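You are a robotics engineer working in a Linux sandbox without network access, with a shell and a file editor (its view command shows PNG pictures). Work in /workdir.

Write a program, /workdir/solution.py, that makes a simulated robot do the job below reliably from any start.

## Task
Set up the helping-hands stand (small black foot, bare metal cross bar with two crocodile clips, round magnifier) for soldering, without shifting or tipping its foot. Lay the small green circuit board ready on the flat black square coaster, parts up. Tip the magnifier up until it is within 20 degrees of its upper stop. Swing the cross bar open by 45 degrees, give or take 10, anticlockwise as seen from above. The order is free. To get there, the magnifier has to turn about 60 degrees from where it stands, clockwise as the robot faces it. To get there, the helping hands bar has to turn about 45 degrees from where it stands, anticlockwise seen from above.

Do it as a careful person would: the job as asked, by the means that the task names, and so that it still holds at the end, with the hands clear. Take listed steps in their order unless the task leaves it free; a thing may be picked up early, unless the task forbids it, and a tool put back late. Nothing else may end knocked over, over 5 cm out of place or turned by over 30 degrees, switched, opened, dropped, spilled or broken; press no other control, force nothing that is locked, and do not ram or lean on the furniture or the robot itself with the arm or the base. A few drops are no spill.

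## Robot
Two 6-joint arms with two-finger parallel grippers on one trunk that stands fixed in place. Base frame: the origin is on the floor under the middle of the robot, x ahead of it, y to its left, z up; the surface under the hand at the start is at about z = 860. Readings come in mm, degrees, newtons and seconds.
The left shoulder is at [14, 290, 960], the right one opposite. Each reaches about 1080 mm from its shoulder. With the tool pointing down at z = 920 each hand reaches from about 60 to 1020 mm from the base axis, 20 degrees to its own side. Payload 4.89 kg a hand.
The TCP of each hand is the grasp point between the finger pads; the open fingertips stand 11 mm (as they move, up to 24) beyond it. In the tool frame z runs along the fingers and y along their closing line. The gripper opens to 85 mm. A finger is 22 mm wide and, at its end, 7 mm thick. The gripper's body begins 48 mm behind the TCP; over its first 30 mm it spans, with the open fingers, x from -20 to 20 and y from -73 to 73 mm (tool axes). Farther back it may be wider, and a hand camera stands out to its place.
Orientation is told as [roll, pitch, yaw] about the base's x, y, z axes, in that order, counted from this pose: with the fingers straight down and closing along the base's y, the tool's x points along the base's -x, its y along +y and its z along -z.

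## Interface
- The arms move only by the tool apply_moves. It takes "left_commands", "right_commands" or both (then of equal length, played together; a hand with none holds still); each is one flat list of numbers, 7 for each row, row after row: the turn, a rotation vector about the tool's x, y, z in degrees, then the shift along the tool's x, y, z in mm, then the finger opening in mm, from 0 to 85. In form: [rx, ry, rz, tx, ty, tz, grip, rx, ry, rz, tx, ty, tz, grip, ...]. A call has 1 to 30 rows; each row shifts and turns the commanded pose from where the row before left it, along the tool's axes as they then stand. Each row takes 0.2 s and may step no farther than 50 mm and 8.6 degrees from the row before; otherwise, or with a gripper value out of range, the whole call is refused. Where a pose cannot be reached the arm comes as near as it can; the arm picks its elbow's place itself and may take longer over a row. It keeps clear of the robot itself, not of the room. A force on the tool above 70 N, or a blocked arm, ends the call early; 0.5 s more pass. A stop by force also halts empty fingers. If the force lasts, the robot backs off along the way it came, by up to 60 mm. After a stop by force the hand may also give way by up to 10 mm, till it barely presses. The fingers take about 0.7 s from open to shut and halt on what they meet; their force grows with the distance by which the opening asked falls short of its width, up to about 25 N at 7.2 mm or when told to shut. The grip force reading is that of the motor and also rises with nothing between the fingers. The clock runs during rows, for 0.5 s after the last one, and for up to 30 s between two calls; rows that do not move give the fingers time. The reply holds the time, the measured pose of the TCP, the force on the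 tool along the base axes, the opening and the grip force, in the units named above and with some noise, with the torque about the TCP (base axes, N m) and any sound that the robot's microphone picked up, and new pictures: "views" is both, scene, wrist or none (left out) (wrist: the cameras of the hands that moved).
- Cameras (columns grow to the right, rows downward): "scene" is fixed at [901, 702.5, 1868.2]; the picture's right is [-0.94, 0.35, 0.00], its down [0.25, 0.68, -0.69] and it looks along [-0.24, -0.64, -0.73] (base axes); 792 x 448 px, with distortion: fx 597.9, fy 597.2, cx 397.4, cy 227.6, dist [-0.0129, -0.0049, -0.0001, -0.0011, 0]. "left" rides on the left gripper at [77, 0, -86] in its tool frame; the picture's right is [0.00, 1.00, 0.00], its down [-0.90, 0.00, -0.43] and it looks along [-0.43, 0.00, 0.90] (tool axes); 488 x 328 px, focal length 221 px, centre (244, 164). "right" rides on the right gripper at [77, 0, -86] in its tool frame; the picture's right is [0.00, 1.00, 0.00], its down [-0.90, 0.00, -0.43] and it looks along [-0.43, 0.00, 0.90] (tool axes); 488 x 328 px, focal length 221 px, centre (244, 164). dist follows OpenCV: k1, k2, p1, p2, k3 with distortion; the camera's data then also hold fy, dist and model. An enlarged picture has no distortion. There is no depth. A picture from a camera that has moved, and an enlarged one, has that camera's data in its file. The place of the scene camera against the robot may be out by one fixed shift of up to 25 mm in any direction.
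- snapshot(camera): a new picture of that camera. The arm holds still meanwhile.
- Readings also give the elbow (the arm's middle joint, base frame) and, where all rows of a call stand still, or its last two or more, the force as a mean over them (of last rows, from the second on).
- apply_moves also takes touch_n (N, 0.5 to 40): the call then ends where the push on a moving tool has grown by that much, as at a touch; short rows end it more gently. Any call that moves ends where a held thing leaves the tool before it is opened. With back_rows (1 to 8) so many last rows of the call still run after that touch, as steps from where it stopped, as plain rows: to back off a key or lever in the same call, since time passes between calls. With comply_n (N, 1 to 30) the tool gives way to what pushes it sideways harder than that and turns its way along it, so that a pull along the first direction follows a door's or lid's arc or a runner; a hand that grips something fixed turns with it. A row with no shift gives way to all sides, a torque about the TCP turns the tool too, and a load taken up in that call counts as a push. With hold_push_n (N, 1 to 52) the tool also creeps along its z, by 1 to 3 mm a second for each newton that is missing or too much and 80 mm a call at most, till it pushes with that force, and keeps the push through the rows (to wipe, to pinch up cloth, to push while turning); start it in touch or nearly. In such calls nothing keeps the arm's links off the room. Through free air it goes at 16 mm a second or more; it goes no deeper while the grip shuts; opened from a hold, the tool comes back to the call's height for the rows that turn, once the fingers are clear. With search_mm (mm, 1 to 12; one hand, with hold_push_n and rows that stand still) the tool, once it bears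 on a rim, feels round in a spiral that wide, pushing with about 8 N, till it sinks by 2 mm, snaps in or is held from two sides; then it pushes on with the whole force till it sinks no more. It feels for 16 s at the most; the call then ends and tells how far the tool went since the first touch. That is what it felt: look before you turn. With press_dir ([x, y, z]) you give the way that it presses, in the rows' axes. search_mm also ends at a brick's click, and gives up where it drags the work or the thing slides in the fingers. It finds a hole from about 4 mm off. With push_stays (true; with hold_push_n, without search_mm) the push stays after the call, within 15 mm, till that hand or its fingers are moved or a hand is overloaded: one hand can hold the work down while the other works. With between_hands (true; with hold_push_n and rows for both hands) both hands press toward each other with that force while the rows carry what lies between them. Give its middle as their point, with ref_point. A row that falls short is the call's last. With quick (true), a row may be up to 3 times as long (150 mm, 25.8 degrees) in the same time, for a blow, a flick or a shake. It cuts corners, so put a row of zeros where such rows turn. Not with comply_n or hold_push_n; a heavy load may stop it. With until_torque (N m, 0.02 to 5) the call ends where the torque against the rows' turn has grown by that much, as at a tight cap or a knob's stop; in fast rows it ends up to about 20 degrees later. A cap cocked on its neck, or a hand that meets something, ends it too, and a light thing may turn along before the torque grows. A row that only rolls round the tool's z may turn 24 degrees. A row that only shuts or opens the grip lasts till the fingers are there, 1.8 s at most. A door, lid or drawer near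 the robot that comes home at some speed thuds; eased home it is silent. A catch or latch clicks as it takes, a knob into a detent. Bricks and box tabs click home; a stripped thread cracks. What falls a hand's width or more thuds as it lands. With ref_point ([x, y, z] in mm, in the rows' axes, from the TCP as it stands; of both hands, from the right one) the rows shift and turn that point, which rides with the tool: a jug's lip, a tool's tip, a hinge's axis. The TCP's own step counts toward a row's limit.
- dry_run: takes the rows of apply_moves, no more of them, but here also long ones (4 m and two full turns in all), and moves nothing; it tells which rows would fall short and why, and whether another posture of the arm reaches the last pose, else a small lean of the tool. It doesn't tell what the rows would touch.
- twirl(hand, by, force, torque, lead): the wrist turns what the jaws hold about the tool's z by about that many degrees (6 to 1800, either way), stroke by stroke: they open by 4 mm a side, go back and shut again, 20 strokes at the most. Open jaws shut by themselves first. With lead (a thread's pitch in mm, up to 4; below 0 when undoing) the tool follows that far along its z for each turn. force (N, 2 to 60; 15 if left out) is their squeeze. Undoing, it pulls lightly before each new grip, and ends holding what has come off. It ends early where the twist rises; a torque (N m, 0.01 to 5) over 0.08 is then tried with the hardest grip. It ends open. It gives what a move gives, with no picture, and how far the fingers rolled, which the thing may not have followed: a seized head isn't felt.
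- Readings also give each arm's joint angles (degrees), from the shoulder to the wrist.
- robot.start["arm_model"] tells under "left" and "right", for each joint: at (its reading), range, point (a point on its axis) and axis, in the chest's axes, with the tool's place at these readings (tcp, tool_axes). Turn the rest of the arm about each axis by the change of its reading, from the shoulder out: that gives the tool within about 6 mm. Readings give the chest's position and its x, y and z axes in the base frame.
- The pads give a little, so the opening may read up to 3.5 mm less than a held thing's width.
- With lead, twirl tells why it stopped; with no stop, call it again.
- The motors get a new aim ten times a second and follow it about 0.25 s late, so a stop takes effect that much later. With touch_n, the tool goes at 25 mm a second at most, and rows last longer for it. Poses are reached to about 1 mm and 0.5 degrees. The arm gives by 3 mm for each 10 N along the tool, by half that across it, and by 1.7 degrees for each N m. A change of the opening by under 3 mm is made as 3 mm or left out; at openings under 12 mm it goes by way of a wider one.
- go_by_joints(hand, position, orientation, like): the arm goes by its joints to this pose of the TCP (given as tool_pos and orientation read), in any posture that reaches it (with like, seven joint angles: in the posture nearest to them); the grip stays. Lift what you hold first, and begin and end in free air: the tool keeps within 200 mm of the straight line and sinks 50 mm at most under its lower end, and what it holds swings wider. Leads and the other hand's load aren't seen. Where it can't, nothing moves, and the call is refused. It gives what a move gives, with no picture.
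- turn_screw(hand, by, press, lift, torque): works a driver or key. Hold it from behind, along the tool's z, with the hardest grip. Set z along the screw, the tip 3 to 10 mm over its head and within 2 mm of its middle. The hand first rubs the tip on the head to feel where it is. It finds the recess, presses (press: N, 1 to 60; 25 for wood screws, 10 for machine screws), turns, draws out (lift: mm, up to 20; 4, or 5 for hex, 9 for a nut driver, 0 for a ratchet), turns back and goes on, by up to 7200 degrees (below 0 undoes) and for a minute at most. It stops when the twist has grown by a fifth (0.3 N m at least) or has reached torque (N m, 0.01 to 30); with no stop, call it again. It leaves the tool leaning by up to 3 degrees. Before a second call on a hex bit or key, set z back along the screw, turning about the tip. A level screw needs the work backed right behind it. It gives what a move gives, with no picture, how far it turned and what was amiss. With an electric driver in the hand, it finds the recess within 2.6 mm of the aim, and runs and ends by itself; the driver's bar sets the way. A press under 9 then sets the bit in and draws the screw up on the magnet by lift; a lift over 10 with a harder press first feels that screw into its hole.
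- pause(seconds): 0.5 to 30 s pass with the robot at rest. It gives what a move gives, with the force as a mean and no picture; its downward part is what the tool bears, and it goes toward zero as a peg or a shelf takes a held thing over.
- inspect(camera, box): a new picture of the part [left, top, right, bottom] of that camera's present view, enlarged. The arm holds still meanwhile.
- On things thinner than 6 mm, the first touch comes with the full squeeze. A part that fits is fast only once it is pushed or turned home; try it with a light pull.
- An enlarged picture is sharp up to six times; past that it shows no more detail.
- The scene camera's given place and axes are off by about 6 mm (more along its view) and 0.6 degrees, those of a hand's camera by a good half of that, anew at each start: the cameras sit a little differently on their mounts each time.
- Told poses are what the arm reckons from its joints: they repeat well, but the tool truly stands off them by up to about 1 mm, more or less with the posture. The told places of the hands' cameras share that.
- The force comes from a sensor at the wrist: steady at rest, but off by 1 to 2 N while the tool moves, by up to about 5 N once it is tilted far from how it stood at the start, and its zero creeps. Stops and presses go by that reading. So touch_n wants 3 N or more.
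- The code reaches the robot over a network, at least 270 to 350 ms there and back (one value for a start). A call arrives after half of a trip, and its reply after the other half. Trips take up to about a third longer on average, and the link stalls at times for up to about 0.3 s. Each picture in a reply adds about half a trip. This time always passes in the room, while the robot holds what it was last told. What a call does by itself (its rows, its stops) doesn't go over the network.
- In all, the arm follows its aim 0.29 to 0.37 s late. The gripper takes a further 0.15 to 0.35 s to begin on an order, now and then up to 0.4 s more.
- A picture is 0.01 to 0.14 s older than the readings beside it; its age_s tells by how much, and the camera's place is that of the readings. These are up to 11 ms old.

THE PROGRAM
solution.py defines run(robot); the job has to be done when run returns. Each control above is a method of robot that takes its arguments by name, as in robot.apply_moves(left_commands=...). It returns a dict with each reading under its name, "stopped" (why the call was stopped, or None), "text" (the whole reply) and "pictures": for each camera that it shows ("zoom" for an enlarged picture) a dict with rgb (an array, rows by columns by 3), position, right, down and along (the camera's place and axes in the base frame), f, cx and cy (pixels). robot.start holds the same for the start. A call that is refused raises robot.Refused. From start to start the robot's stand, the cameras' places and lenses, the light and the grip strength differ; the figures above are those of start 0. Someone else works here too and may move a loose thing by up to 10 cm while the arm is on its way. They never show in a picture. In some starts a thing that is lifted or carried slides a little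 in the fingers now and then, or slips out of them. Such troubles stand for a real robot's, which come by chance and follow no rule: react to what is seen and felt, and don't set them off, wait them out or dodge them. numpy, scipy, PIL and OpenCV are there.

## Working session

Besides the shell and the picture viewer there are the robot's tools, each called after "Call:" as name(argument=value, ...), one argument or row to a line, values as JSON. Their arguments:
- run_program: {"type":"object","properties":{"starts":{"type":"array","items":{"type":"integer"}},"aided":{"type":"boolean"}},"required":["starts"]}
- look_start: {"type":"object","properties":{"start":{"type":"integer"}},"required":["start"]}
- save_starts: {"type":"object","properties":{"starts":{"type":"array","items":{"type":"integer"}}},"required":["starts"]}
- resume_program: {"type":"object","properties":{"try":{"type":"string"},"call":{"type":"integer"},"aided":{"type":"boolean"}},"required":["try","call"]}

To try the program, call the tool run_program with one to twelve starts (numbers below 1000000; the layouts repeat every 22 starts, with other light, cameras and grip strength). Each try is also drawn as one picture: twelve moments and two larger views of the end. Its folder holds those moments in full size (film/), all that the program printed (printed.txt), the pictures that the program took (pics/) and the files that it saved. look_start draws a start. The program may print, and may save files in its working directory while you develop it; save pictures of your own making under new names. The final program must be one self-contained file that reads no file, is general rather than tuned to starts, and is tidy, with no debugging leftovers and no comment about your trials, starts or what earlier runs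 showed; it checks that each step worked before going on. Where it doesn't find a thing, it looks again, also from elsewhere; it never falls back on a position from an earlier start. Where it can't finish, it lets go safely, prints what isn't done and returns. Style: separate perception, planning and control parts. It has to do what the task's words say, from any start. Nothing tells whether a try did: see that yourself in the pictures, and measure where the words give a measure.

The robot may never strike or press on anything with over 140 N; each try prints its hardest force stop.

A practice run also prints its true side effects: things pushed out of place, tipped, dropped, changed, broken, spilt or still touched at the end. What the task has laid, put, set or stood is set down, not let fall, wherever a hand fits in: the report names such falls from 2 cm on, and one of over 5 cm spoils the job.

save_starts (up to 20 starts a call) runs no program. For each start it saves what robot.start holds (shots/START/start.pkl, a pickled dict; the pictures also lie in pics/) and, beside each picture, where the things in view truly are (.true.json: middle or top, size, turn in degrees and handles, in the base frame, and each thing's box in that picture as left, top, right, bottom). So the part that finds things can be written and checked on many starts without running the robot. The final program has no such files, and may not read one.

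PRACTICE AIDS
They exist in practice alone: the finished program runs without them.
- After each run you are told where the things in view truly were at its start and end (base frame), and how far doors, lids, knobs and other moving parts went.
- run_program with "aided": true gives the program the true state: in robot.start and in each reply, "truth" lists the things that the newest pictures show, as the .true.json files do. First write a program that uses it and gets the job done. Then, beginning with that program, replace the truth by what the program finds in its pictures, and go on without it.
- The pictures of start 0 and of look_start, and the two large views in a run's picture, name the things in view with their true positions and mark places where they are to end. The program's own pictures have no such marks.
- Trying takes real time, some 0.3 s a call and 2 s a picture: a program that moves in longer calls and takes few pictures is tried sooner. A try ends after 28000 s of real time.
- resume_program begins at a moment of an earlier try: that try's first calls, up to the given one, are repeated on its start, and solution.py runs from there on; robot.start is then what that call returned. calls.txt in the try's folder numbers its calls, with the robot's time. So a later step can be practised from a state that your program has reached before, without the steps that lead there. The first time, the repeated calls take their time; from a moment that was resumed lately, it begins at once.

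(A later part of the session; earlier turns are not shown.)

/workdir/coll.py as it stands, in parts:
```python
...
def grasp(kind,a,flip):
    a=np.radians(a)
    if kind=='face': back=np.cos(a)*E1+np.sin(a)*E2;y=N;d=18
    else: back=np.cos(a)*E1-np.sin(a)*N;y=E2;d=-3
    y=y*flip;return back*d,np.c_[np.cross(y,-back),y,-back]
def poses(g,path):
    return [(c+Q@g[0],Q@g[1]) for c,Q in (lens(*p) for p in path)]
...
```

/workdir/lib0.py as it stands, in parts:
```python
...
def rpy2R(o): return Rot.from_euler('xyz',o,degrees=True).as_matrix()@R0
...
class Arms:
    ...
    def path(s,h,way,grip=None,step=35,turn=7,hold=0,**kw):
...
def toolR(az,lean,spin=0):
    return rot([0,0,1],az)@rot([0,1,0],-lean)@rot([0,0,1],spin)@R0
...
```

Call:
resume_program(
  try="006_start0",
  call=31,
  aided=true,
)

```text
start 0: the program ran to its end; ended at 95 s after 38 calls; force stops 0; side effects: none; picture: runs/007_start0/film.png
truly, at the start (base frame, mm): green circuit board middle [725.0, -130.0, 867.0], turned -90.0 degrees; circuit board coaster middle [872.0, 53.0, 861.0], turned -57.0 degrees; magnifier middle [850.0, -32.0, 992.0], turned to -0.0 degrees (shut -40.0, open 70.0); helping hands bar middle [842.0, -81.0, 942.0], turned to 0.0 degrees (shut -90.0, open 90.0); laptop lid middle [678.0, -373.0, 985.0], turned to 101.8 degrees (shut 0.0, open 135.0); ctrl key middle [525.0, -244.0, 871.0], slid to -0.0 (shut 0.0, open 1.0); shift key middle [544.0, -254.0, 871.0], slid to -0.0 (shut 0.0, open 1.0); fn key middle [524.0, -266.0, 871.0], slid to -0.0 (shut 0.0, open 1.0); caps key middle [564.0, -249.0, 871.0], slid to -0.0 (shut 0.0, open 1.0); rig wire middle [588.0, -52.0, 916.0]; tab key middle [583.0, -247.0, 871.0], slid to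 -0.0 (shut 0.0, open 1.0); menu key middle [524.0, -285.0, 871.0], slid to -0.0 (shut 0.0, open 1.0); z key middle [544.0, -285.0, 871.0], slid to -0.0 (shut 0.0, open 1.0); a key middle [563.0, -276.0, 871.0], slid to -0.0 (shut 0.0, open 1.0); q key middle [583.0, -271.0, 871.0], slid to -0.0 (shut 0.0, open 1.0); tick key middle [603.0, -242.0, 871.0], slid to -0.0 (shut 0.0, open 1.0)
truly, at the end (base frame, mm): green circuit board middle [725.0, -130.0, 867.0], turned -90.0 degrees; circuit board coaster middle [872.0, 53.0, 861.0], turned -57.0 degrees; magnifier middle [830.0, -73.0, 1005.0], turned to 57.9 degrees (shut -40.0, open 70.0); helping hands bar middle [836.0, -83.0, 942.0], turned to 44.8 degrees (shut -90.0, open 90.0); crocodile clip jaw middle [853.0, -84.0, 952.0], turned to -0.0 degrees (shut 0.0, open 25.0); crocodile clip middle [857.0, -90.0, 948.0], turned to -1.1 degrees (shut -50.0, open 50.0); crocodile clip middle [794.0, -61.0, 919.0], turned to -0.6 degrees (shut -50.0, open 50.0); crocodile clip jaw middle [786.0, -61.0, 919.0], turned to -0.0 degrees (shut 0.0, open 25.0); helping hands stand middle [841.0, -88.0, 893.0], turned -99.0 degrees; brass wool tin middle [800.0, -160.0, 876.0], turned -90.0 degrees; test lead middle [925.0, -241.0, 1020.0]; wire spool middle [895.0, -211.0, 898.0], turned -82.0 degrees; rig wire middle [652.0, -51.0, 908.0]; rig wire middle [731.0, 66.0, 901.0]; rig wire middle [647.0, -47.0, 909.0]; rig wire middle [646.0, -61.0, 905.0]
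truly, parts that move: magnifier turns from -40 (shut) to 70 (open) degrees: -0 at the start, -0 to 58 on the way, 57.9 at the end; helping hands bar turns from -90 (shut) to 90 (open) degrees: 0 at the start, -0.1 to 44.8 on the way, 44.8 at the end; laptop lid turns from 0 (shut) to 135 (open) degrees: 101.8 at the start, 101.8 to 101.8 on the way, 101.8 at the end; ctrl key slides from 0 (shut) to 1 (open) mm: -0 at the start, -0 to -0 on the way, -0 at the end; shift key slides from 0 (shut) to 1 (open) mm: -0 at the start, -0 to -0 on the way, -0 at the end; fn key slides from 0 (shut) to 1 (open) mm: -0 at the start, -0 to -0 on the way, -0 at the end; caps key slides from 0 (shut) to 1 (open) mm: -0 at the start, -0 to -0 on the way, -0 at the end; tab key slides from 0 (shut) to 1 (open) mm: -0 at the start, -0 to -0 on the way, -0 at the end
4 -0.2  4. ] [-0.03  0.04 -0.04]
 MAG (57.4, [845.0, -69.0, 1005.0], [846.0, -62.0, 964.0], [0.99, -0.16, 0.0]) BAR (-0.1, [842.0, -80.0, 942.0], [842.0, -88.0, 938.0], [0.0, 0.0, 1.0])
3 [ 0.  -0.1  0. ] [0.  1.2 5.6] [0.05 0.04 0.01]
 MAG (57.6, [845.0, -69.0, 1005.0], [846.0, -62.0, 964.0], [0.99, -0.16, 0.0]) BAR (-0.1, [842.0, -80.0, 942.0], [842.0, -88.0, 938.0], [0.0, 0.0, 1.0])
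4 [ 0.   0.1 -0.1] [-0.4  0.   7.3] [-0.01  0.05 -0.02]
 MAG (57.5, [845.0, -69.0, 1005.0], [846.0, -62.0, 964.0], [0.99, -0.16, 0.0]) BAR (-0.1, [842.0, -80.0, 942.0], [842.0, -88.0, 938.0], [0.0, 0.0, 1.0])
5 [-0.2  0.  -0.1] [0.2 1.3 8.7] [ 0.    0.04 -0.01]
 MAG (57.6, [845.0, -69.0, 1005.0], [846.0, -62.0, 964.0], [0.99, -0.16, 0.0]) BAR (-0.0, [842.0, -80.0, 942.0], [842.0, -88.0, 938.0], [0.0, 0.0, 1.0])
6 [-0.3 -0.1 -0.1] [ 0.5  1.2 10.6] [0.05 0.08 0.  ]
 MAG (57.6, [845.0, -69.0, 1005.0], [846.0, -62.0, 964.0], [0.99, -0.16, 0.0]) BAR (0.0, [842.0, -81.0, 942.0], [842.0, -88.0, 938.0], [0.0, 0.0, 1.0])
[-0.08930452  0.09804121 -0.1       ] [-0.2  0.3  9.4] [0.05 0.01 0.  ]
 MAG (57.6, [842.0, -69.0, 1005.0], [842.0, -62.0, 964.0], [1.0, -0.01, 0.0]) BAR (8.9, [841.0, -81.0, 942.0], [842.0, -89.0, 938.0], [0.0, 0.0, 1.0])
[-0.37093429 -0.05627606  0.1       ] [0.7 0.7 9.4] [ 0.1  -0.01  0.11]
 MAG (57.6, [838.0, -69.0, 1005.0], [838.0, -62.0, 964.0], [0.99, 0.15, 0.0]) BAR (17.9, [839.0, -81.0, 942.0], [841.0, -89.0, 938.0], [0.0, 0.0, 1.0])
[-0.34383492 -0.60101166  0.        ] [-0.9 -0.3  9.3] [ 0.25 -0.11  0.25]
 MAG (57.8, [835.0, -70.0, 1005.0], [833.0, -63.0, 964.0], [0.95, 0.31, 0.0]) BAR (27.0, [838.0, -81.0, 942.0], [841.0, -89.0, 938.0], [0.0, 0.0, 1.0])
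[-0.19977996 -0.28923534  0.        ] [-0.9  0.7  8.1] [ 0.24 -0.06  0.26]
 MAG (57.8, [833.0, -72.0, 1005.0], [830.0, -64.0, 964.0], [0.9, 0.45, 0.0]) BAR (35.6, [837.0, -82.0, 942.0], [841.0, -89.0, 938.0], [0.0, 0.0, 1.0])
[-0.22111114 -0.08772004 -0.3       ] [-1.1 -0.1  9. ] [ 0.29 -0.27  0.31]
 MAG (57.9, [830.0, -73.0, 1005.0], [826.0, -67.0, 964.0], [0.81, 0.58, 0.0]) BAR (44.8, [836.0, -83.0, 942.0], [841.0, -89.0, 938.0], [0.0, 0.0, 1.0])
 MAG (57.9, [830.0, -73.0, 1005.0], [826.0, -67.0, 964.0], [0.81, 0.58, 0.0]) BAR (44.8, [836.0, -83.0, 942.0], [841.0, -89.0, 938.0], [0.0, 0.0, 1.0])
left grip 29.9 0.0 F [1.8, -3.4, -2.2] T [0.4, -0.02, 0.29]
 MAG (57.9, [830.0, -73.0, 1005.0], [826.0, -67.0, 964.0], [0.81, 0.58, 0.0]) BAR (44.8, [836.0, -83.0, 942.0], [841.0, -89.0, 938.0], [0.0, 0.0, 1.0])
```

```bash
cd /workdir; cat > lib1.py <<'E'
from lib0 import *
Z=np.array([0,0,1.])
def tip(g): return 11+np.sqrt(57.5**2-(g/2-5.5)**2)-44
class Arm:
    def __init__(s,robot,h):
        s.r=robot;s.h=h;s.last=robot.start;s.g=float(np.clip(robot.start[h+'_gripper_width'],0,85));s.sync()
    def pose(s): return np.array(s.last[s.h+'_tool_pos'],float), rpy2R(s.last[s.h+'_orientation'])
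    def sync(s): s.p,s.R=s.pose()
    def go(s,way,g=None,step=35,turn=7,hold=0,**kw):
        if g is not None: s.g=g
        rows=[]
        for q,Q in way:
            q=np.array(q,float);rv=Rot.from_matrix(s.R.T@Q).as_rotvec()
            n=max(1,int(np.ceil(max(np.linalg.norm(q-s.p)/step,np.degrees(np.linalg.norm(rv))/turn))))
            d=(q-s.p)/n;dR=Rot.from_rotvec(rv/n).as_matrix()
            for i in range(n): rows.append([*np.degrees(rv/n),*(s.R.T@d),s.g]);s.R=s.R@dR
            s.p=q
        rows+=[[0]*6+[s.g]]*hold
        for i in range(0,len(rows),30):
            s.last=s.r.apply_moves(**{s.h+'_commands':[float(x) for r in rows[i:i+30] for x in r]},**kw)
            if s.last['stopped']:
                print('STOP',s.last['stopped'][:100],s.pose()[0]);s.sync();break
        return s.last
    def grip(s,g,**kw): return s.go([(s.p,s.R)],g,**kw)
    def force(s):
        s.last=s.r.pause(seconds=.6);return np.array(s.last[s.h+'_ft_force'])
    def w(s): return s.last[s.h+'_gripper_width'],s.last[s.h+'_grip_force']
E
cat > solution.py <<'E'
import sys; sys.path.insert(0,'/workdir')
from lib1 import *
import coll
def run(robot):
    A=Arm(robot,'left');T={}
    def upd(r,tag):
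        for t in r.get('truth',[]):
            n=t['name']
            if n in T and n in('green circuit board','circuit board coaster','helping hands stand','brass wool tin','wire spool') and np.linalg.norm(np.subtract(t['centre'],T[n]['centre']))>3: print(tag,r['clock'],'MOVED',n,T[n]['centre'],'->',t['centre'],t.get('yaw'),t.get('tilt'))
            T[n]=t
    def see(tag): upd(robot.snapshot(camera='scene'),tag)
    def st(tag):
        see(tag);m=T['magnifier'];b=T['helping hands bar'];print(tag,m['now'],b['now'],b['pivot'],b['axis'],m['axis'],A.w())
    upd(robot.start,'0')
    upd(A.go([([620,60,1150],toolR(0,20))],views='wrist'),'survey')
    coll.O=np.array([*T['helping hands bar']['pivot'][:2],860.])
    g=coll.grasp('edge',35,1);p,R=coll.poses(g,[(0,0)])[0]
    A.go([(p-R[:,2]*50,R)],72);st('pre')
    A.go([(p,R)],step=10);A.grip(58);A.grip(44);st('grip')
    A.go([(p-Z*2,R)]);A.go([(a-Z*2,b) for a,b in coll.poses(g,[(m,0) for m in range(3,31,3)])]);st('M30')
    A.go([(a-Z*2,b) for a,b in coll.poses(g,[(m,0) for m in range(33,61,3)])]);st('M60')
    A.go([(A.p+Z*2,A.R)]);A.grip(72);A.go([(A.p-A.R[:,2]*60,A.R)],step=15);st('free')
    for k in range(3):
        B=np.array(T['green circuit board']['centre']);yaw=T['green circuit board']['yaw'];yaw=(yaw+180)%180-180
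        R=toolR(yaw,8);A.go([([B[0],B[1]+30,1020],R)],68);see('above')
        if np.linalg.norm(B-T['green circuit board']['centre'])>3: continue
        p=np.array([B[0],B[1],860+.7+1.5])-R[:,2]*tip(55)
        A.go([(p+Z*45,R)]);see('near')
        if np.linalg.norm(B-T['green circuit board']['centre'])<3: break
    A.go([(p,R)],step=8);A.grip(58);A.grip(40);print('board',A.w(),A.pose()[0]-p,A.last['left_ft_force'])
    A.go([(p+Z*40,R)],step=10);print(A.w());see('lift')
    C=np.array(T['circuit board coaster']['centre']);R2=toolR(-57,8);q=np.array([C[0],C[1],863+.7+1.5])-R2[:,2]*tip(55)
    mid=coll.O+[-100,115,0];mid[2]=p[2]+40
    A.go([(mid,toolR(-70,8)),(q+Z*37,R2)],step=15);print(A.w());see('carried')
    A.go([(q+Z*8,R2)],step=10);A.go([(q-Z*3,R2)],step=2,touch_n=4);A.grip(68);A.go([(q+Z*30,R2),(q+[-60,20,150],R2)],step=20);see('placed')
    g=coll.grasp('face',50,1);p,R=coll.poses(g,[(60,0)])[0]
    A.go([(p-R[:,2]*70,R)],30);A.go([(p,R)],step=10);A.grip(12);A.grip(0);st('grip')
    A.go([(p-Z*6,R)],step=2);A.go([(a-Z*6,b) for a,b in coll.poses(g,[(60,b) for b in range(3,46,3)])]);st('B45')
    A.go([(A.p+Z*6,A.R)],step=2);A.grip(30);A.go([(A.p-A.R[:,2]*80,A.R)],step=15);st('end')
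E
```

```text
(no output)
```

Call:
run_program(
  starts=[1,2,3,4],
  aided=true,
)

```text
start 1: the program crashed; ended at 40 s after 25 calls; force stops 0; side effects: board green is still touched; picture: runs/008_start1/film.png
truly, at the start (base frame, mm): green circuit board middle [725.0, -80.0, 867.0], turned -90.0 degrees; circuit board coaster middle [871.0, 103.0, 861.0], turned -57.0 degrees; magnifier middle [850.0, 18.0, 992.0], turned to -0.0 degrees (shut -40.0, open 70.0); helping hands bar middle [842.0, -31.0, 942.0], turned to 0.0 degrees (shut -90.0, open 90.0); emergency stop button middle [656.0, 223.0, 925.0], slid to 0.0 (shut 0.0, open 5.0); gear motor middle [519.0, 216.0, 872.0], turned 97.0 degrees; rig wire middle [563.0, 148.0, 879.0]; fuse holder middle [580.0, 268.0, 876.0], turned -20.0 degrees; rig wire middle [568.0, 147.0, 879.0]; encoder wire middle [529.0, 167.0, 871.0]; encoder wire middle [527.0, 173.0, 868.0]; ctrl key middle [525.0, -194.0, 871.0], slid to -0.0 (shut 0.0, open 1.0); wired two-way connector middle [543.0, 271.0, 864.0], turned 80.0 degrees; wired five-way connector middle [552.0, 177.0, 864.0], turned -96.0 degrees; rig wire middle [579.0, 126.0, 877.0]; fn key middle [524.0, -215.0, 871.0], slid to -0.0 (shut 0.0, open 1.0)
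truly, at the end (base frame, mm): green circuit board middle [725.0, -80.0, 907.0], turned -90.0 degrees; circuit board coaster middle [871.0, 103.0, 861.0], turned -57.0 degrees; magnifier middle [844.0, -21.0, 1005.0], turned to 59.5 degrees (shut -40.0, open 70.0); helping hands bar middle [842.0, -31.0, 942.0], turned to 0.3 degrees (shut -90.0, open 90.0); connector lever middle [667.0, -88.0, 869.0], turned to -0.0 degrees (shut 0.0, open 85.0); connector lever middle [661.0, -78.0, 869.0], turned to -0.0 degrees (shut 0.0, open 85.0); unwired three-way connector middle [662.0, -84.0, 864.0], turned -60.0 degrees; rig wire middle [671.0, -26.0, 869.0]; brass wool tin middle [800.0, -110.0, 876.0], turned -90.0 degrees; rig wire middle [646.0, -10.0, 905.0]; rig wire middle [652.0, -1.0, 908.0]; connector lever middle [634.0, -96.0, 869.0], turned to -0.0 degrees (shut 0.0, open 85.0); rig wire middle [647.0, 3.0, 909.0]; unwired inline connector middle [624.0, -99.0, 864.0], turned -72.0 degrees; connector lever middle [613.0, -103.0, 869.0], turned to -0.0 degrees (shut 0.0, open 85.0); helping hands stand middle [842.0, -38.0, 893.0], turned -98.0 degrees
truly, parts that move: magnifier turns from -40 (shut) to 70 (open) degrees: -0 at the start, -0.4 to 59.5 on the way, 59.5 at the end; helping hands bar turns from -90 (shut) to 90 (open) degrees: 0 at the start, 0 to 0.3 on the way, 0.3 at the end; emergency stop button slides from 0 (shut) to 5 (open) mm: 0 at the start, 0 to 0 on the way, 0 at the end; ctrl key slides from 0 (shut) to 1 (open) mm: -0 at the start, -0 to -0 on the way, -0 at the end; fn key slides from 0 (shut) to 1 (open) mm: -0 at the start, -0 to -0 on the way, -0 at the end; crocodile clip jaw turns from 0 (shut) to 25 (open) degrees: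 -0 at the start, -0 to -0 on the way, -0 at the end; crocodile clip turns from -50 (shut) to 50 (open) degrees: -0 at the start, -0.1 to -0 on the way, -0.1 at the end; crocodile clip jaw turns from 0 (shut) to 25 (open) degrees: -0 at the start, -0 to -0 on the way, -0 at the end
pre -0.0 0.0 [842.0, -39.0, 938.0] [0.0, 0.0, 1.0] [0.99, -0.14, 0.0] (72.5, 0.1)
grip -0.3 0.3 [842.0, -39.0, 938.0] [0.0, 0.0, 1.0] [0.99, -0.14, 0.0] (50.8, 26.1)
M30 29.0 0.1 [842.0, -39.0, 938.0] [0.0, 0.0, 1.0] [0.99, -0.14, 0.0] (50.8, 26.0)
M60 59.4 0.2 [842.0, -39.0, 938.0] [0.0, 0.0, 1.0] [0.99, -0.14, 0.0] (50.8, 26.1)
free 59.5 0.3 [842.0, -39.0, 938.0] [0.0, 0.0, 1.0] [0.99, -0.13, 0.0] (72.5, 0.1)
board (54.9, 26.5) [ 0.4        -0.00083819 -0.12899926] [-0.6, 0.2, 0.4]
(54.9, 27.4)
Traceback (most recent call last):
  File "solution.py", line 31, in run
    A.go([(p+Z*40,R)],step=10);print(A.w());see('lift')
                                            ~~~^^^^^^^^
  File "solution.py", line 11, in see
    def see(tag): upd(robot.snapshot(camera='scene'),tag)
                  ~~~^^^^^^^^^^^^^^^^^^^^^^^^^^^^^^^^^^^^
  File "solution.py", line 9, in upd
    if n in T and n in('green circuit board','circuit board coaster','helping hands stand','brass wool tin','wire spool') and np.linalg.norm(np.subtract(t['centre'],T[n]['centre']))>3: print(tag,r['clock'],'MOVED',n,T[n]['centre'],'->',t['centre'],t.get('yaw'),t.get('tilt'))
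                                                                                                                                                                                                   ~^^^^^^^^^
KeyError: 'clock'

start 2: the program crashed; ended at 39 s after 25 calls; force stops 0; side effects: board green is still touched; picture: runs/008_start2/film.png
truly, at the start (base frame, mm): green circuit board middle [675.0, -130.0, 867.0], turned -90.0 degrees; circuit board coaster middle [821.0, 53.0, 861.0], turned -57.0 degrees; magnifier middle [800.0, -32.0, 992.0], turned to -0.0 degrees (shut -40.0, open 70.0); helping hands bar middle [792.0, -81.0, 942.0], turned to 0.0 degrees (shut -90.0, open 90.0); emergency stop button middle [606.0, 173.0, 925.0], slid to 0.0 (shut 0.0, open 5.0); laptop lid middle [628.0, -373.0, 985.0], turned to 101.8 degrees (shut 0.0, open 135.0); fuse holder middle [530.0, 218.0, 876.0], turned -20.0 degrees; emergency stop switch middle [606.0, 173.0, 887.0], turned -96.0 degrees; standing screwdriver middle [562.0, 335.0, 929.0], turned -65.0 degrees; fume extractor middle [698.0, 244.0, 930.0], turned -51.0 degrees; connector lever middle [490.0, 219.0, 869.0], turned to -0.0 degrees (shut 0.0, open 85.0); connector lever middle [491.0, 224.0, 869.0], turned to -0.0 degrees (shut 0.0, open 85.0); connector lever middle [567.0, 208.0, 869.0], turned to -0.0 degrees (shut 0.0, open 85.0); gear motor middle [469.0, 166.0, 872.0], turned 97.0 degrees; connector lever middle [568.0, 174.0, 869.0], turned to -0.0 degrees (shut 0.0, open 85.0); connector lever middle [574.0, 172.0, 869.0], turned to -0.0 degrees (shut 0.0, open 85.0)
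truly, at the end (base frame, mm): green circuit board middle [676.0, -130.0, 907.0], turned -90.0 degrees; circuit board coaster middle [821.0, 53.0, 861.0], turned -57.0 degrees; magnifier middle [794.0, -72.0, 1005.0], turned to 61.4 degrees (shut -40.0, open 70.0); helping hands bar middle [792.0, -81.0, 942.0], turned to 0.5 degrees (shut -90.0, open 90.0); connector lever middle [617.0, -138.0, 869.0], turned to -0.0 degrees (shut 0.0, open 85.0); connector lever middle [614.0, -133.0, 869.0], turned to -0.0 degrees (shut 0.0, open 85.0); connector lever middle [611.0, -128.0, 869.0], turned to -0.0 degrees (shut 0.0, open 85.0); unwired three-way connector middle [612.0, -134.0, 864.0], turned -60.0 degrees; rig wire middle [621.0, -76.0, 869.0]; brass wool tin middle [750.0, -160.0, 876.0], turned -90.0 degrees; rig wire middle [596.0, -60.0, 905.0]; rig wire middle [602.0, -51.0, 908.0]; connector lever middle [584.0, -146.0, 869.0], turned to -0.0 degrees (shut 0.0, open 85.0); rig wire middle [597.0, -47.0, 909.0]; unwired inline connector middle [574.0, -149.0, 864.0], turned -72.0 degrees; helping hands stand middle [792.0, -88.0, 893.0], turned -98.0 degrees
truly, parts that move: magnifier turns from -40 (shut) to 70 (open) degrees: -0 at the start, -0.2 to 61.4 on the way, 61.4 at the end; helping hands bar turns from -90 (shut) to 90 (open) degrees: 0 at the start, -0.1 to 0.5 on the way, 0.5 at the end; emergency stop button slides from 0 (shut) to 5 (open) mm: 0 at the start, 0 to 0 on the way, 0 at the end; laptop lid turns from 0 (shut) to 135 (open) degrees: 101.8 at the start, 101.8 to 101.8 on the way, 101.8 at the end; connector lever turns from 0 (shut) to 85 (open) degrees: -0 at the start, -0 to -0 on the way, -0 at the end; connector lever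 turns from 0 (shut) to 85 (open) degrees: -0 at the start, -0 to -0 on the way, -0 at the end; connector lever turns from 0 (shut) to 85 (open) degrees: -0 at the start, -0 to -0 on the way, -0 at the end; connector lever turns from 0 (shut) to 85 (open) degrees: -0 at the start, -0 to -0 on the way, -0 at the end
pre -0.0 0.0 [792.0, -89.0, 938.0] [0.0, 0.0, 1.0] [0.99, -0.14, 0.0] (72.4, 0.0)
grip 0.0 -0.1 [792.0, -89.0, 938.0] [0.0, 0.0, 1.0] [0.99, -0.14, 0.0] (50.8, 20.3)
M30 29.5 -0.1 [792.0, -89.0, 938.0] [0.0, 0.0, 1.0] [0.99, -0.14, 0.0] (50.8, 20.2)
M60 61.1 0.4 [792.0, -87.0, 939.0] [0.0, 0.02, 1.0] [0.99, -0.13, 0.0] (50.8, 20.3)
free 61.4 0.5 [792.0, -89.0, 938.0] [0.0, 0.0, 1.0] [0.99, -0.13, 0.0] (72.4, 0.1)
board (54.8, 26.0) [ 0.5         0.39916181 -0.72899926] [-0.1, 0.3, 0.4]
(54.8, 26.2)
Traceback (most recent call last):
  File "solution.py", line 31, in run
    A.go([(p+Z*40,R)],step=10);print(A.w());see('lift')
                                            ~~~^^^^^^^^
  File "solution.py", line 11, in see
    def see(tag): upd(robot.snapshot(camera='scene'),tag)
                  ~~~^^^^^^^^^^^^^^^^^^^^^^^^^^^^^^^^^^^^
  File "solution.py", line 9, in upd
    if n in T and n in('green circuit board','circuit board coaster','helping hands stand','brass wool tin','wire spool') and np.linalg.norm(np.subtract(t['centre'],T[n]['centre']))>3: print(tag,r['clock'],'MOVED',n,T[n]['centre'],'->',t['centre'],t.get('yaw'),t.get('tilt'))
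                                                                                                                                                                                                   ~^^^^^^^^^
KeyError: 'clock'

start 3: the program crashed; ended at 40 s after 25 calls; force stops 0; side effects: board green is still touched; picture: runs/008_start3/film.png
truly, at the start (base frame, mm): green circuit board middle [725.0, -30.0, 867.0], turned -90.0 degrees; circuit board coaster middle [872.0, 153.0, 861.0], turned -57.0 degrees; magnifier middle [850.0, 68.0, 992.0], turned to -0.0 degrees (shut -40.0, open 70.0); helping hands bar middle [842.0, 19.0, 942.0], turned to 0.0 degrees (shut -90.0, open 90.0); laptop lid middle [678.0, -273.0, 985.0], turned to 101.8 degrees (shut 0.0, open 135.0); alt key middle [524.0, -204.0, 871.0], slid to -0.0 (shut 0.0, open 1.0); x key middle [544.0, -204.0, 871.0], slid to -0.0 (shut 0.0, open 1.0); menu key middle [524.0, -185.0, 871.0], slid to -0.0 (shut 0.0, open 1.0); c key middle [543.0, -224.0, 871.0], slid to -0.0 (shut 0.0, open 1.0); z key middle [544.0, -185.0, 871.0], slid to -0.0 (shut 0.0, open 1.0); v key middle [543.0, -243.0, 871.0], slid to -0.0 (shut 0.0, open 1.0); d key middle [563.0, -214.0, 871.0], slid to -0.0 (shut 0.0, open 1.0); fn key middle [524.0, -166.0, 871.0], slid to -0.0 (shut 0.0, open 1.0); s key middle [563.0, -195.0, 871.0], slid to -0.0 (shut 0.0, open 1.0); f key middle [563.0, -233.0, 871.0], slid to -0.0 (shut 0.0, open 1.0); space key middle [524.0, -262.0, 871.0], slid to -0.0 (shut 0.0, open 1.0)
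truly, at the end (base frame, mm): green circuit board middle [726.0, -31.0, 907.0], turned -90.0 degrees; circuit board coaster middle [872.0, 153.0, 861.0], turned -57.0 degrees; magnifier middle [844.0, 28.0, 1005.0], turned to 60.7 degrees (shut -40.0, open 70.0); helping hands bar middle [842.0, 19.0, 942.0], turned to 0.3 degrees (shut -90.0, open 90.0); connector lever middle [667.0, -38.0, 869.0], turned to -0.0 degrees (shut 0.0, open 85.0); connector lever middle [664.0, -33.0, 869.0], turned to -0.0 degrees (shut 0.0, open 85.0); connector lever middle [661.0, -28.0, 869.0], turned to -0.0 degrees (shut 0.0, open 85.0); unwired three-way connector middle [662.0, -34.0, 864.0], turned -60.0 degrees; rig wire middle [671.0, 24.0, 869.0]; brass wool tin middle [800.0, -60.0, 876.0], turned -90.0 degrees; rig wire middle [646.0, 39.0, 905.0]; rig wire middle [652.0, 49.0, 908.0]; connector lever middle [634.0, -46.0, 869.0], turned to -0.0 degrees (shut 0.0, open 85.0); rig wire middle [647.0, 53.0, 909.0]; unwired inline connector middle [624.0, -50.0, 864.0], turned -72.0 degrees; connector lever middle [613.0, -53.0, 869.0], turned to -0.0 degrees (shut 0.0, open 85.0)
truly, parts that move: magnifier turns from -40 (shut) to 70 (open) degrees: -0 at the start, -0.2 to 60.8 on the way, 60.7 at the end; helping hands bar turns from -90 (shut) to 90 (open) degrees: 0 at the start, 0 to 0.3 on the way, 0.3 at the end; laptop lid turns from 0 (shut) to 135 (open) degrees: 101.8 at the start, 101.8 to 101.8 on the way, 101.8 at the end; alt key slides from 0 (shut) to 1 (open) mm: -0 at the start, -0 to -0 on the way, -0 at the end; x key slides from 0 (shut) to 1 (open) mm: -0 at the start, -0 to -0 on the way, -0 at the end; menu key slides from 0 (shut) to 1 (open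) mm: -0 at the start, -0 to -0 on the way, -0 at the end; c key slides from 0 (shut) to 1 (open) mm: -0 at the start, -0 to -0 on the way, -0 at the end; z key slides from 0 (shut) to 1 (open) mm: -0 at the start, -0 to -0 on the way, -0 at the end
pre -0.0 0.0 [842.0, 11.0, 938.0] [0.0, 0.0, 1.0] [0.99, -0.14, 0.0] (72.6, 0.0)
grip -0.0 -0.0 [842.0, 11.0, 938.0] [0.0, 0.0, 1.0] [0.99, -0.14, 0.0] (50.9, 32.1)
M30 29.8 0.1 [842.0, 12.0, 939.0] [0.0, 0.01, 1.0] [0.99, -0.14, 0.0] (50.9, 31.6)
M60 60.7 0.3 [842.0, 12.0, 939.0] [0.0, 0.02, 1.0] [0.99, -0.13, 0.0] (50.9, 32.2)
free 60.7 0.3 [842.0, 11.0, 938.0] [0.0, 0.0, 1.0] [0.99, -0.13, 0.0] (71.8, 0.1)
board (54.7, 37.0) [ 0.6         1.29916181 -0.02899926] [0.5, -0.7, 0.4]
(54.7, 36.7)
Traceback (most recent call last):
  File "solution.py", line 31, in run
    A.go([(p+Z*40,R)],step=10);print(A.w());see('lift')
                                            ~~~^^^^^^^^
  File "solution.py", line 11, in see
    def see(tag): upd(robot.snapshot(camera='scene'),tag)
                  ~~~^^^^^^^^^^^^^^^^^^^^^^^^^^^^^^^^^^^^
  File "solution.py", line 9, in upd
    if n in T and n in('green circuit board','circuit board coaster','helping hands stand','brass wool tin','wire spool') and np.linalg.norm(np.subtract(t['centre'],T[n]['centre']))>3: print(tag,r['clock'],'MOVED',n,T[n]['centre'],'->',t['centre'],t.get('yaw'),t.get('tilt'))
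                                                                                                                                                                                                   ~^^^^^^^^^
KeyError: 'clock'

start 4: the program crashed; ended at 39 s after 25 calls; force stops 0; side effects: board green is still touched; picture: runs/008_start4/film.png
truly, at the start (base frame, mm): green circuit board middle [725.0, -130.0, 867.0], turned -90.0 degrees; circuit board coaster middle [871.0, 53.0, 861.0], turned -57.0 degrees; magnifier middle [850.0, -32.0, 992.0], turned to -0.0 degrees (shut -40.0, open 70.0); helping hands bar middle [842.0, -81.0, 942.0], turned to 0.0 degrees (shut -90.0, open 90.0); emergency stop button middle [656.0, 173.0, 925.0], slid to 0.0 (shut 0.0, open 5.0); laptop lid middle [678.0, -373.0, 985.0], turned to 101.8 degrees (shut 0.0, open 135.0); gear motor middle [519.0, 166.0, 872.0], turned 97.0 degrees; fuse holder middle [580.0, 218.0, 876.0], turned -20.0 degrees; motor shaft middle [483.0, 175.0, 872.0], turned to 0.0 degrees (shut 0.0, open 360.0); connector lever middle [540.0, 219.0, 869.0], turned to -0.0 degrees (shut 0.0, open 85.0); connector lever middle [541.0, 224.0, 869.0], turned to -0.0 degrees (shut 0.0, open 85.0); menu key middle [524.0, -285.0, 871.0], slid to -0.0 (shut 0.0, open 1.0); connector lever middle [556.0, 139.0, 869.0], turned to -0.0 degrees (shut 0.0, open 85.0); alt key middle [524.0, -304.0, 871.0], slid to -0.0 (shut 0.0, open 1.0); rig wire middle [563.0, 98.0, 879.0]; connector lever middle [556.0, 133.0, 869.0], turned to -0.0 degrees (shut 0.0, open 85.0)
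truly, at the end (base frame, mm): green circuit board middle [726.0, -130.0, 907.0], turned -90.0 degrees; circuit board coaster middle [871.0, 53.0, 861.0], turned -57.0 degrees; magnifier middle [844.0, -72.0, 1005.0], turned to 61.0 degrees (shut -40.0, open 70.0); helping hands bar middle [842.0, -81.0, 942.0], turned to -0.0 degrees (shut -90.0, open 90.0); connector lever middle [664.0, -133.0, 869.0], turned to -0.0 degrees (shut 0.0, open 85.0); unwired three-way connector middle [662.0, -134.0, 864.0], turned -60.0 degrees; rig wire middle [671.0, -76.0, 869.0]; brass wool tin middle [800.0, -160.0, 876.0], turned -90.0 degrees; rig wire middle [646.0, -60.0, 905.0]; rig wire middle [652.0, -51.0, 908.0]; connector lever middle [634.0, -146.0, 869.0], turned to -0.0 degrees (shut 0.0, open 85.0); rig wire middle [647.0, -47.0, 909.0]; unwired inline connector middle [624.0, -149.0, 864.0], turned -72.0 degrees; connector lever middle [613.0, -153.0, 869.0], turned to -0.0 degrees (shut 0.0, open 85.0); helping hands stand middle [842.0, -88.0, 893.0], turned -98.0 degrees; crocodile clip middle [852.0, -100.0, 948.0], turned to -0.2 degrees (shut -50.0, open 50.0)
truly, parts that move: magnifier turns from -40 (shut) to 70 (open) degrees: -0 at the start, -0.1 to 61.3 on the way, 61 at the end; helping hands bar turns from -90 (shut) to 90 (open) degrees: 0 at the start, -0.3 to 0 on the way, -0 at the end; emergency stop button slides from 0 (shut) to 5 (open) mm: 0 at the start, 0 to 0 on the way, 0 at the end; laptop lid turns from 0 (shut) to 135 (open) degrees: 101.8 at the start, 101.8 to 101.8 on the way, 101.8 at the end; motor shaft turns from 0 (shut) to 360 (open) degrees: 0 at the start, 0 to 0 on the way, -0 at the end; connector lever turns from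 0 (shut) to 85 (open) degrees: -0 at the start, -0 to -0 on the way, -0 at the end; connector lever turns from 0 (shut) to 85 (open) degrees: -0 at the start, -0 to -0 on the way, -0 at the end; menu key slides from 0 (shut) to 1 (open) mm: -0 at the start, -0 to -0 on the way, -0 at the end
pre -0.0 0.0 [842.0, -89.0, 938.0] [0.0, 0.0, 1.0] [0.99, -0.14, 0.0] (72.4, 0.0)
grip 0.0 -0.1 [842.0, -89.0, 938.0] [0.0, 0.0, 1.0] [0.99, -0.14, 0.0] (50.8, 26.0)
M30 30.0 -0.3 [842.0, -89.0, 938.0] [0.0, 0.0, 1.0] [0.99, -0.15, 0.0] (50.8, 25.4)
M60 61.2 -0.1 [842.0, -88.0, 939.0] [0.0, 0.01, 1.0] [0.99, -0.14, 0.0] (50.8, 24.8)
free 61.0 -0.0 [842.0, -89.0, 938.0] [0.0, 0.0, 1.0] [0.99, -0.14, 0.0] (72.4, 0.1)
board (54.7, 32.6) [ 0.3         0.49916181 -0.82899926] [0.1, -0.2, 1.6]
(54.7, 33.1)
Traceback (most recent call last):
  File "solution.py", line 31, in run
    A.go([(p+Z*40,R)],step=10);print(A.w());see('lift')
                                            ~~~^^^^^^^^
  File "solution.py", line 11, in see
    def see(tag): upd(robot.snapshot(camera='scene'),tag)
                  ~~~^^^^^^^^^^^^^^^^^^^^^^^^^^^^^^^^^^^^
  File "solution.py", line 9, in upd
    if n in T and n in('green circuit board','circuit board coaster','helping hands stand','brass wool tin','wire spool') and np.linalg.norm(np.subtract(t['centre'],T[n]['centre']))>3: print(tag,r['clock'],'MOVED',n,T[n]['centre'],'->',t['centre'],t.get('yaw'),t.get('tilt'))
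                                                                                                                                                                                                   ~^^^^^^^^^
KeyError: 'clock'
```

```bash
cd /workdir; sed -i "s/print(tag,r\['clock'\],'MOVED'/print(tag,A.last['clock'],'MOVED'/" solution.py; sed -i "s/print(tag,m\['now'\],b\['now'\],b\['pivot'\],b\['axis'\],m\['axis'\],A.w())/tag in('B45','end') and print(tag,m['now'],b['now'],b['pivot'],b['axis'],m['axis'],A.w())/" solution.py; cp solution.py aided1.py
```

```text
(no output)
```

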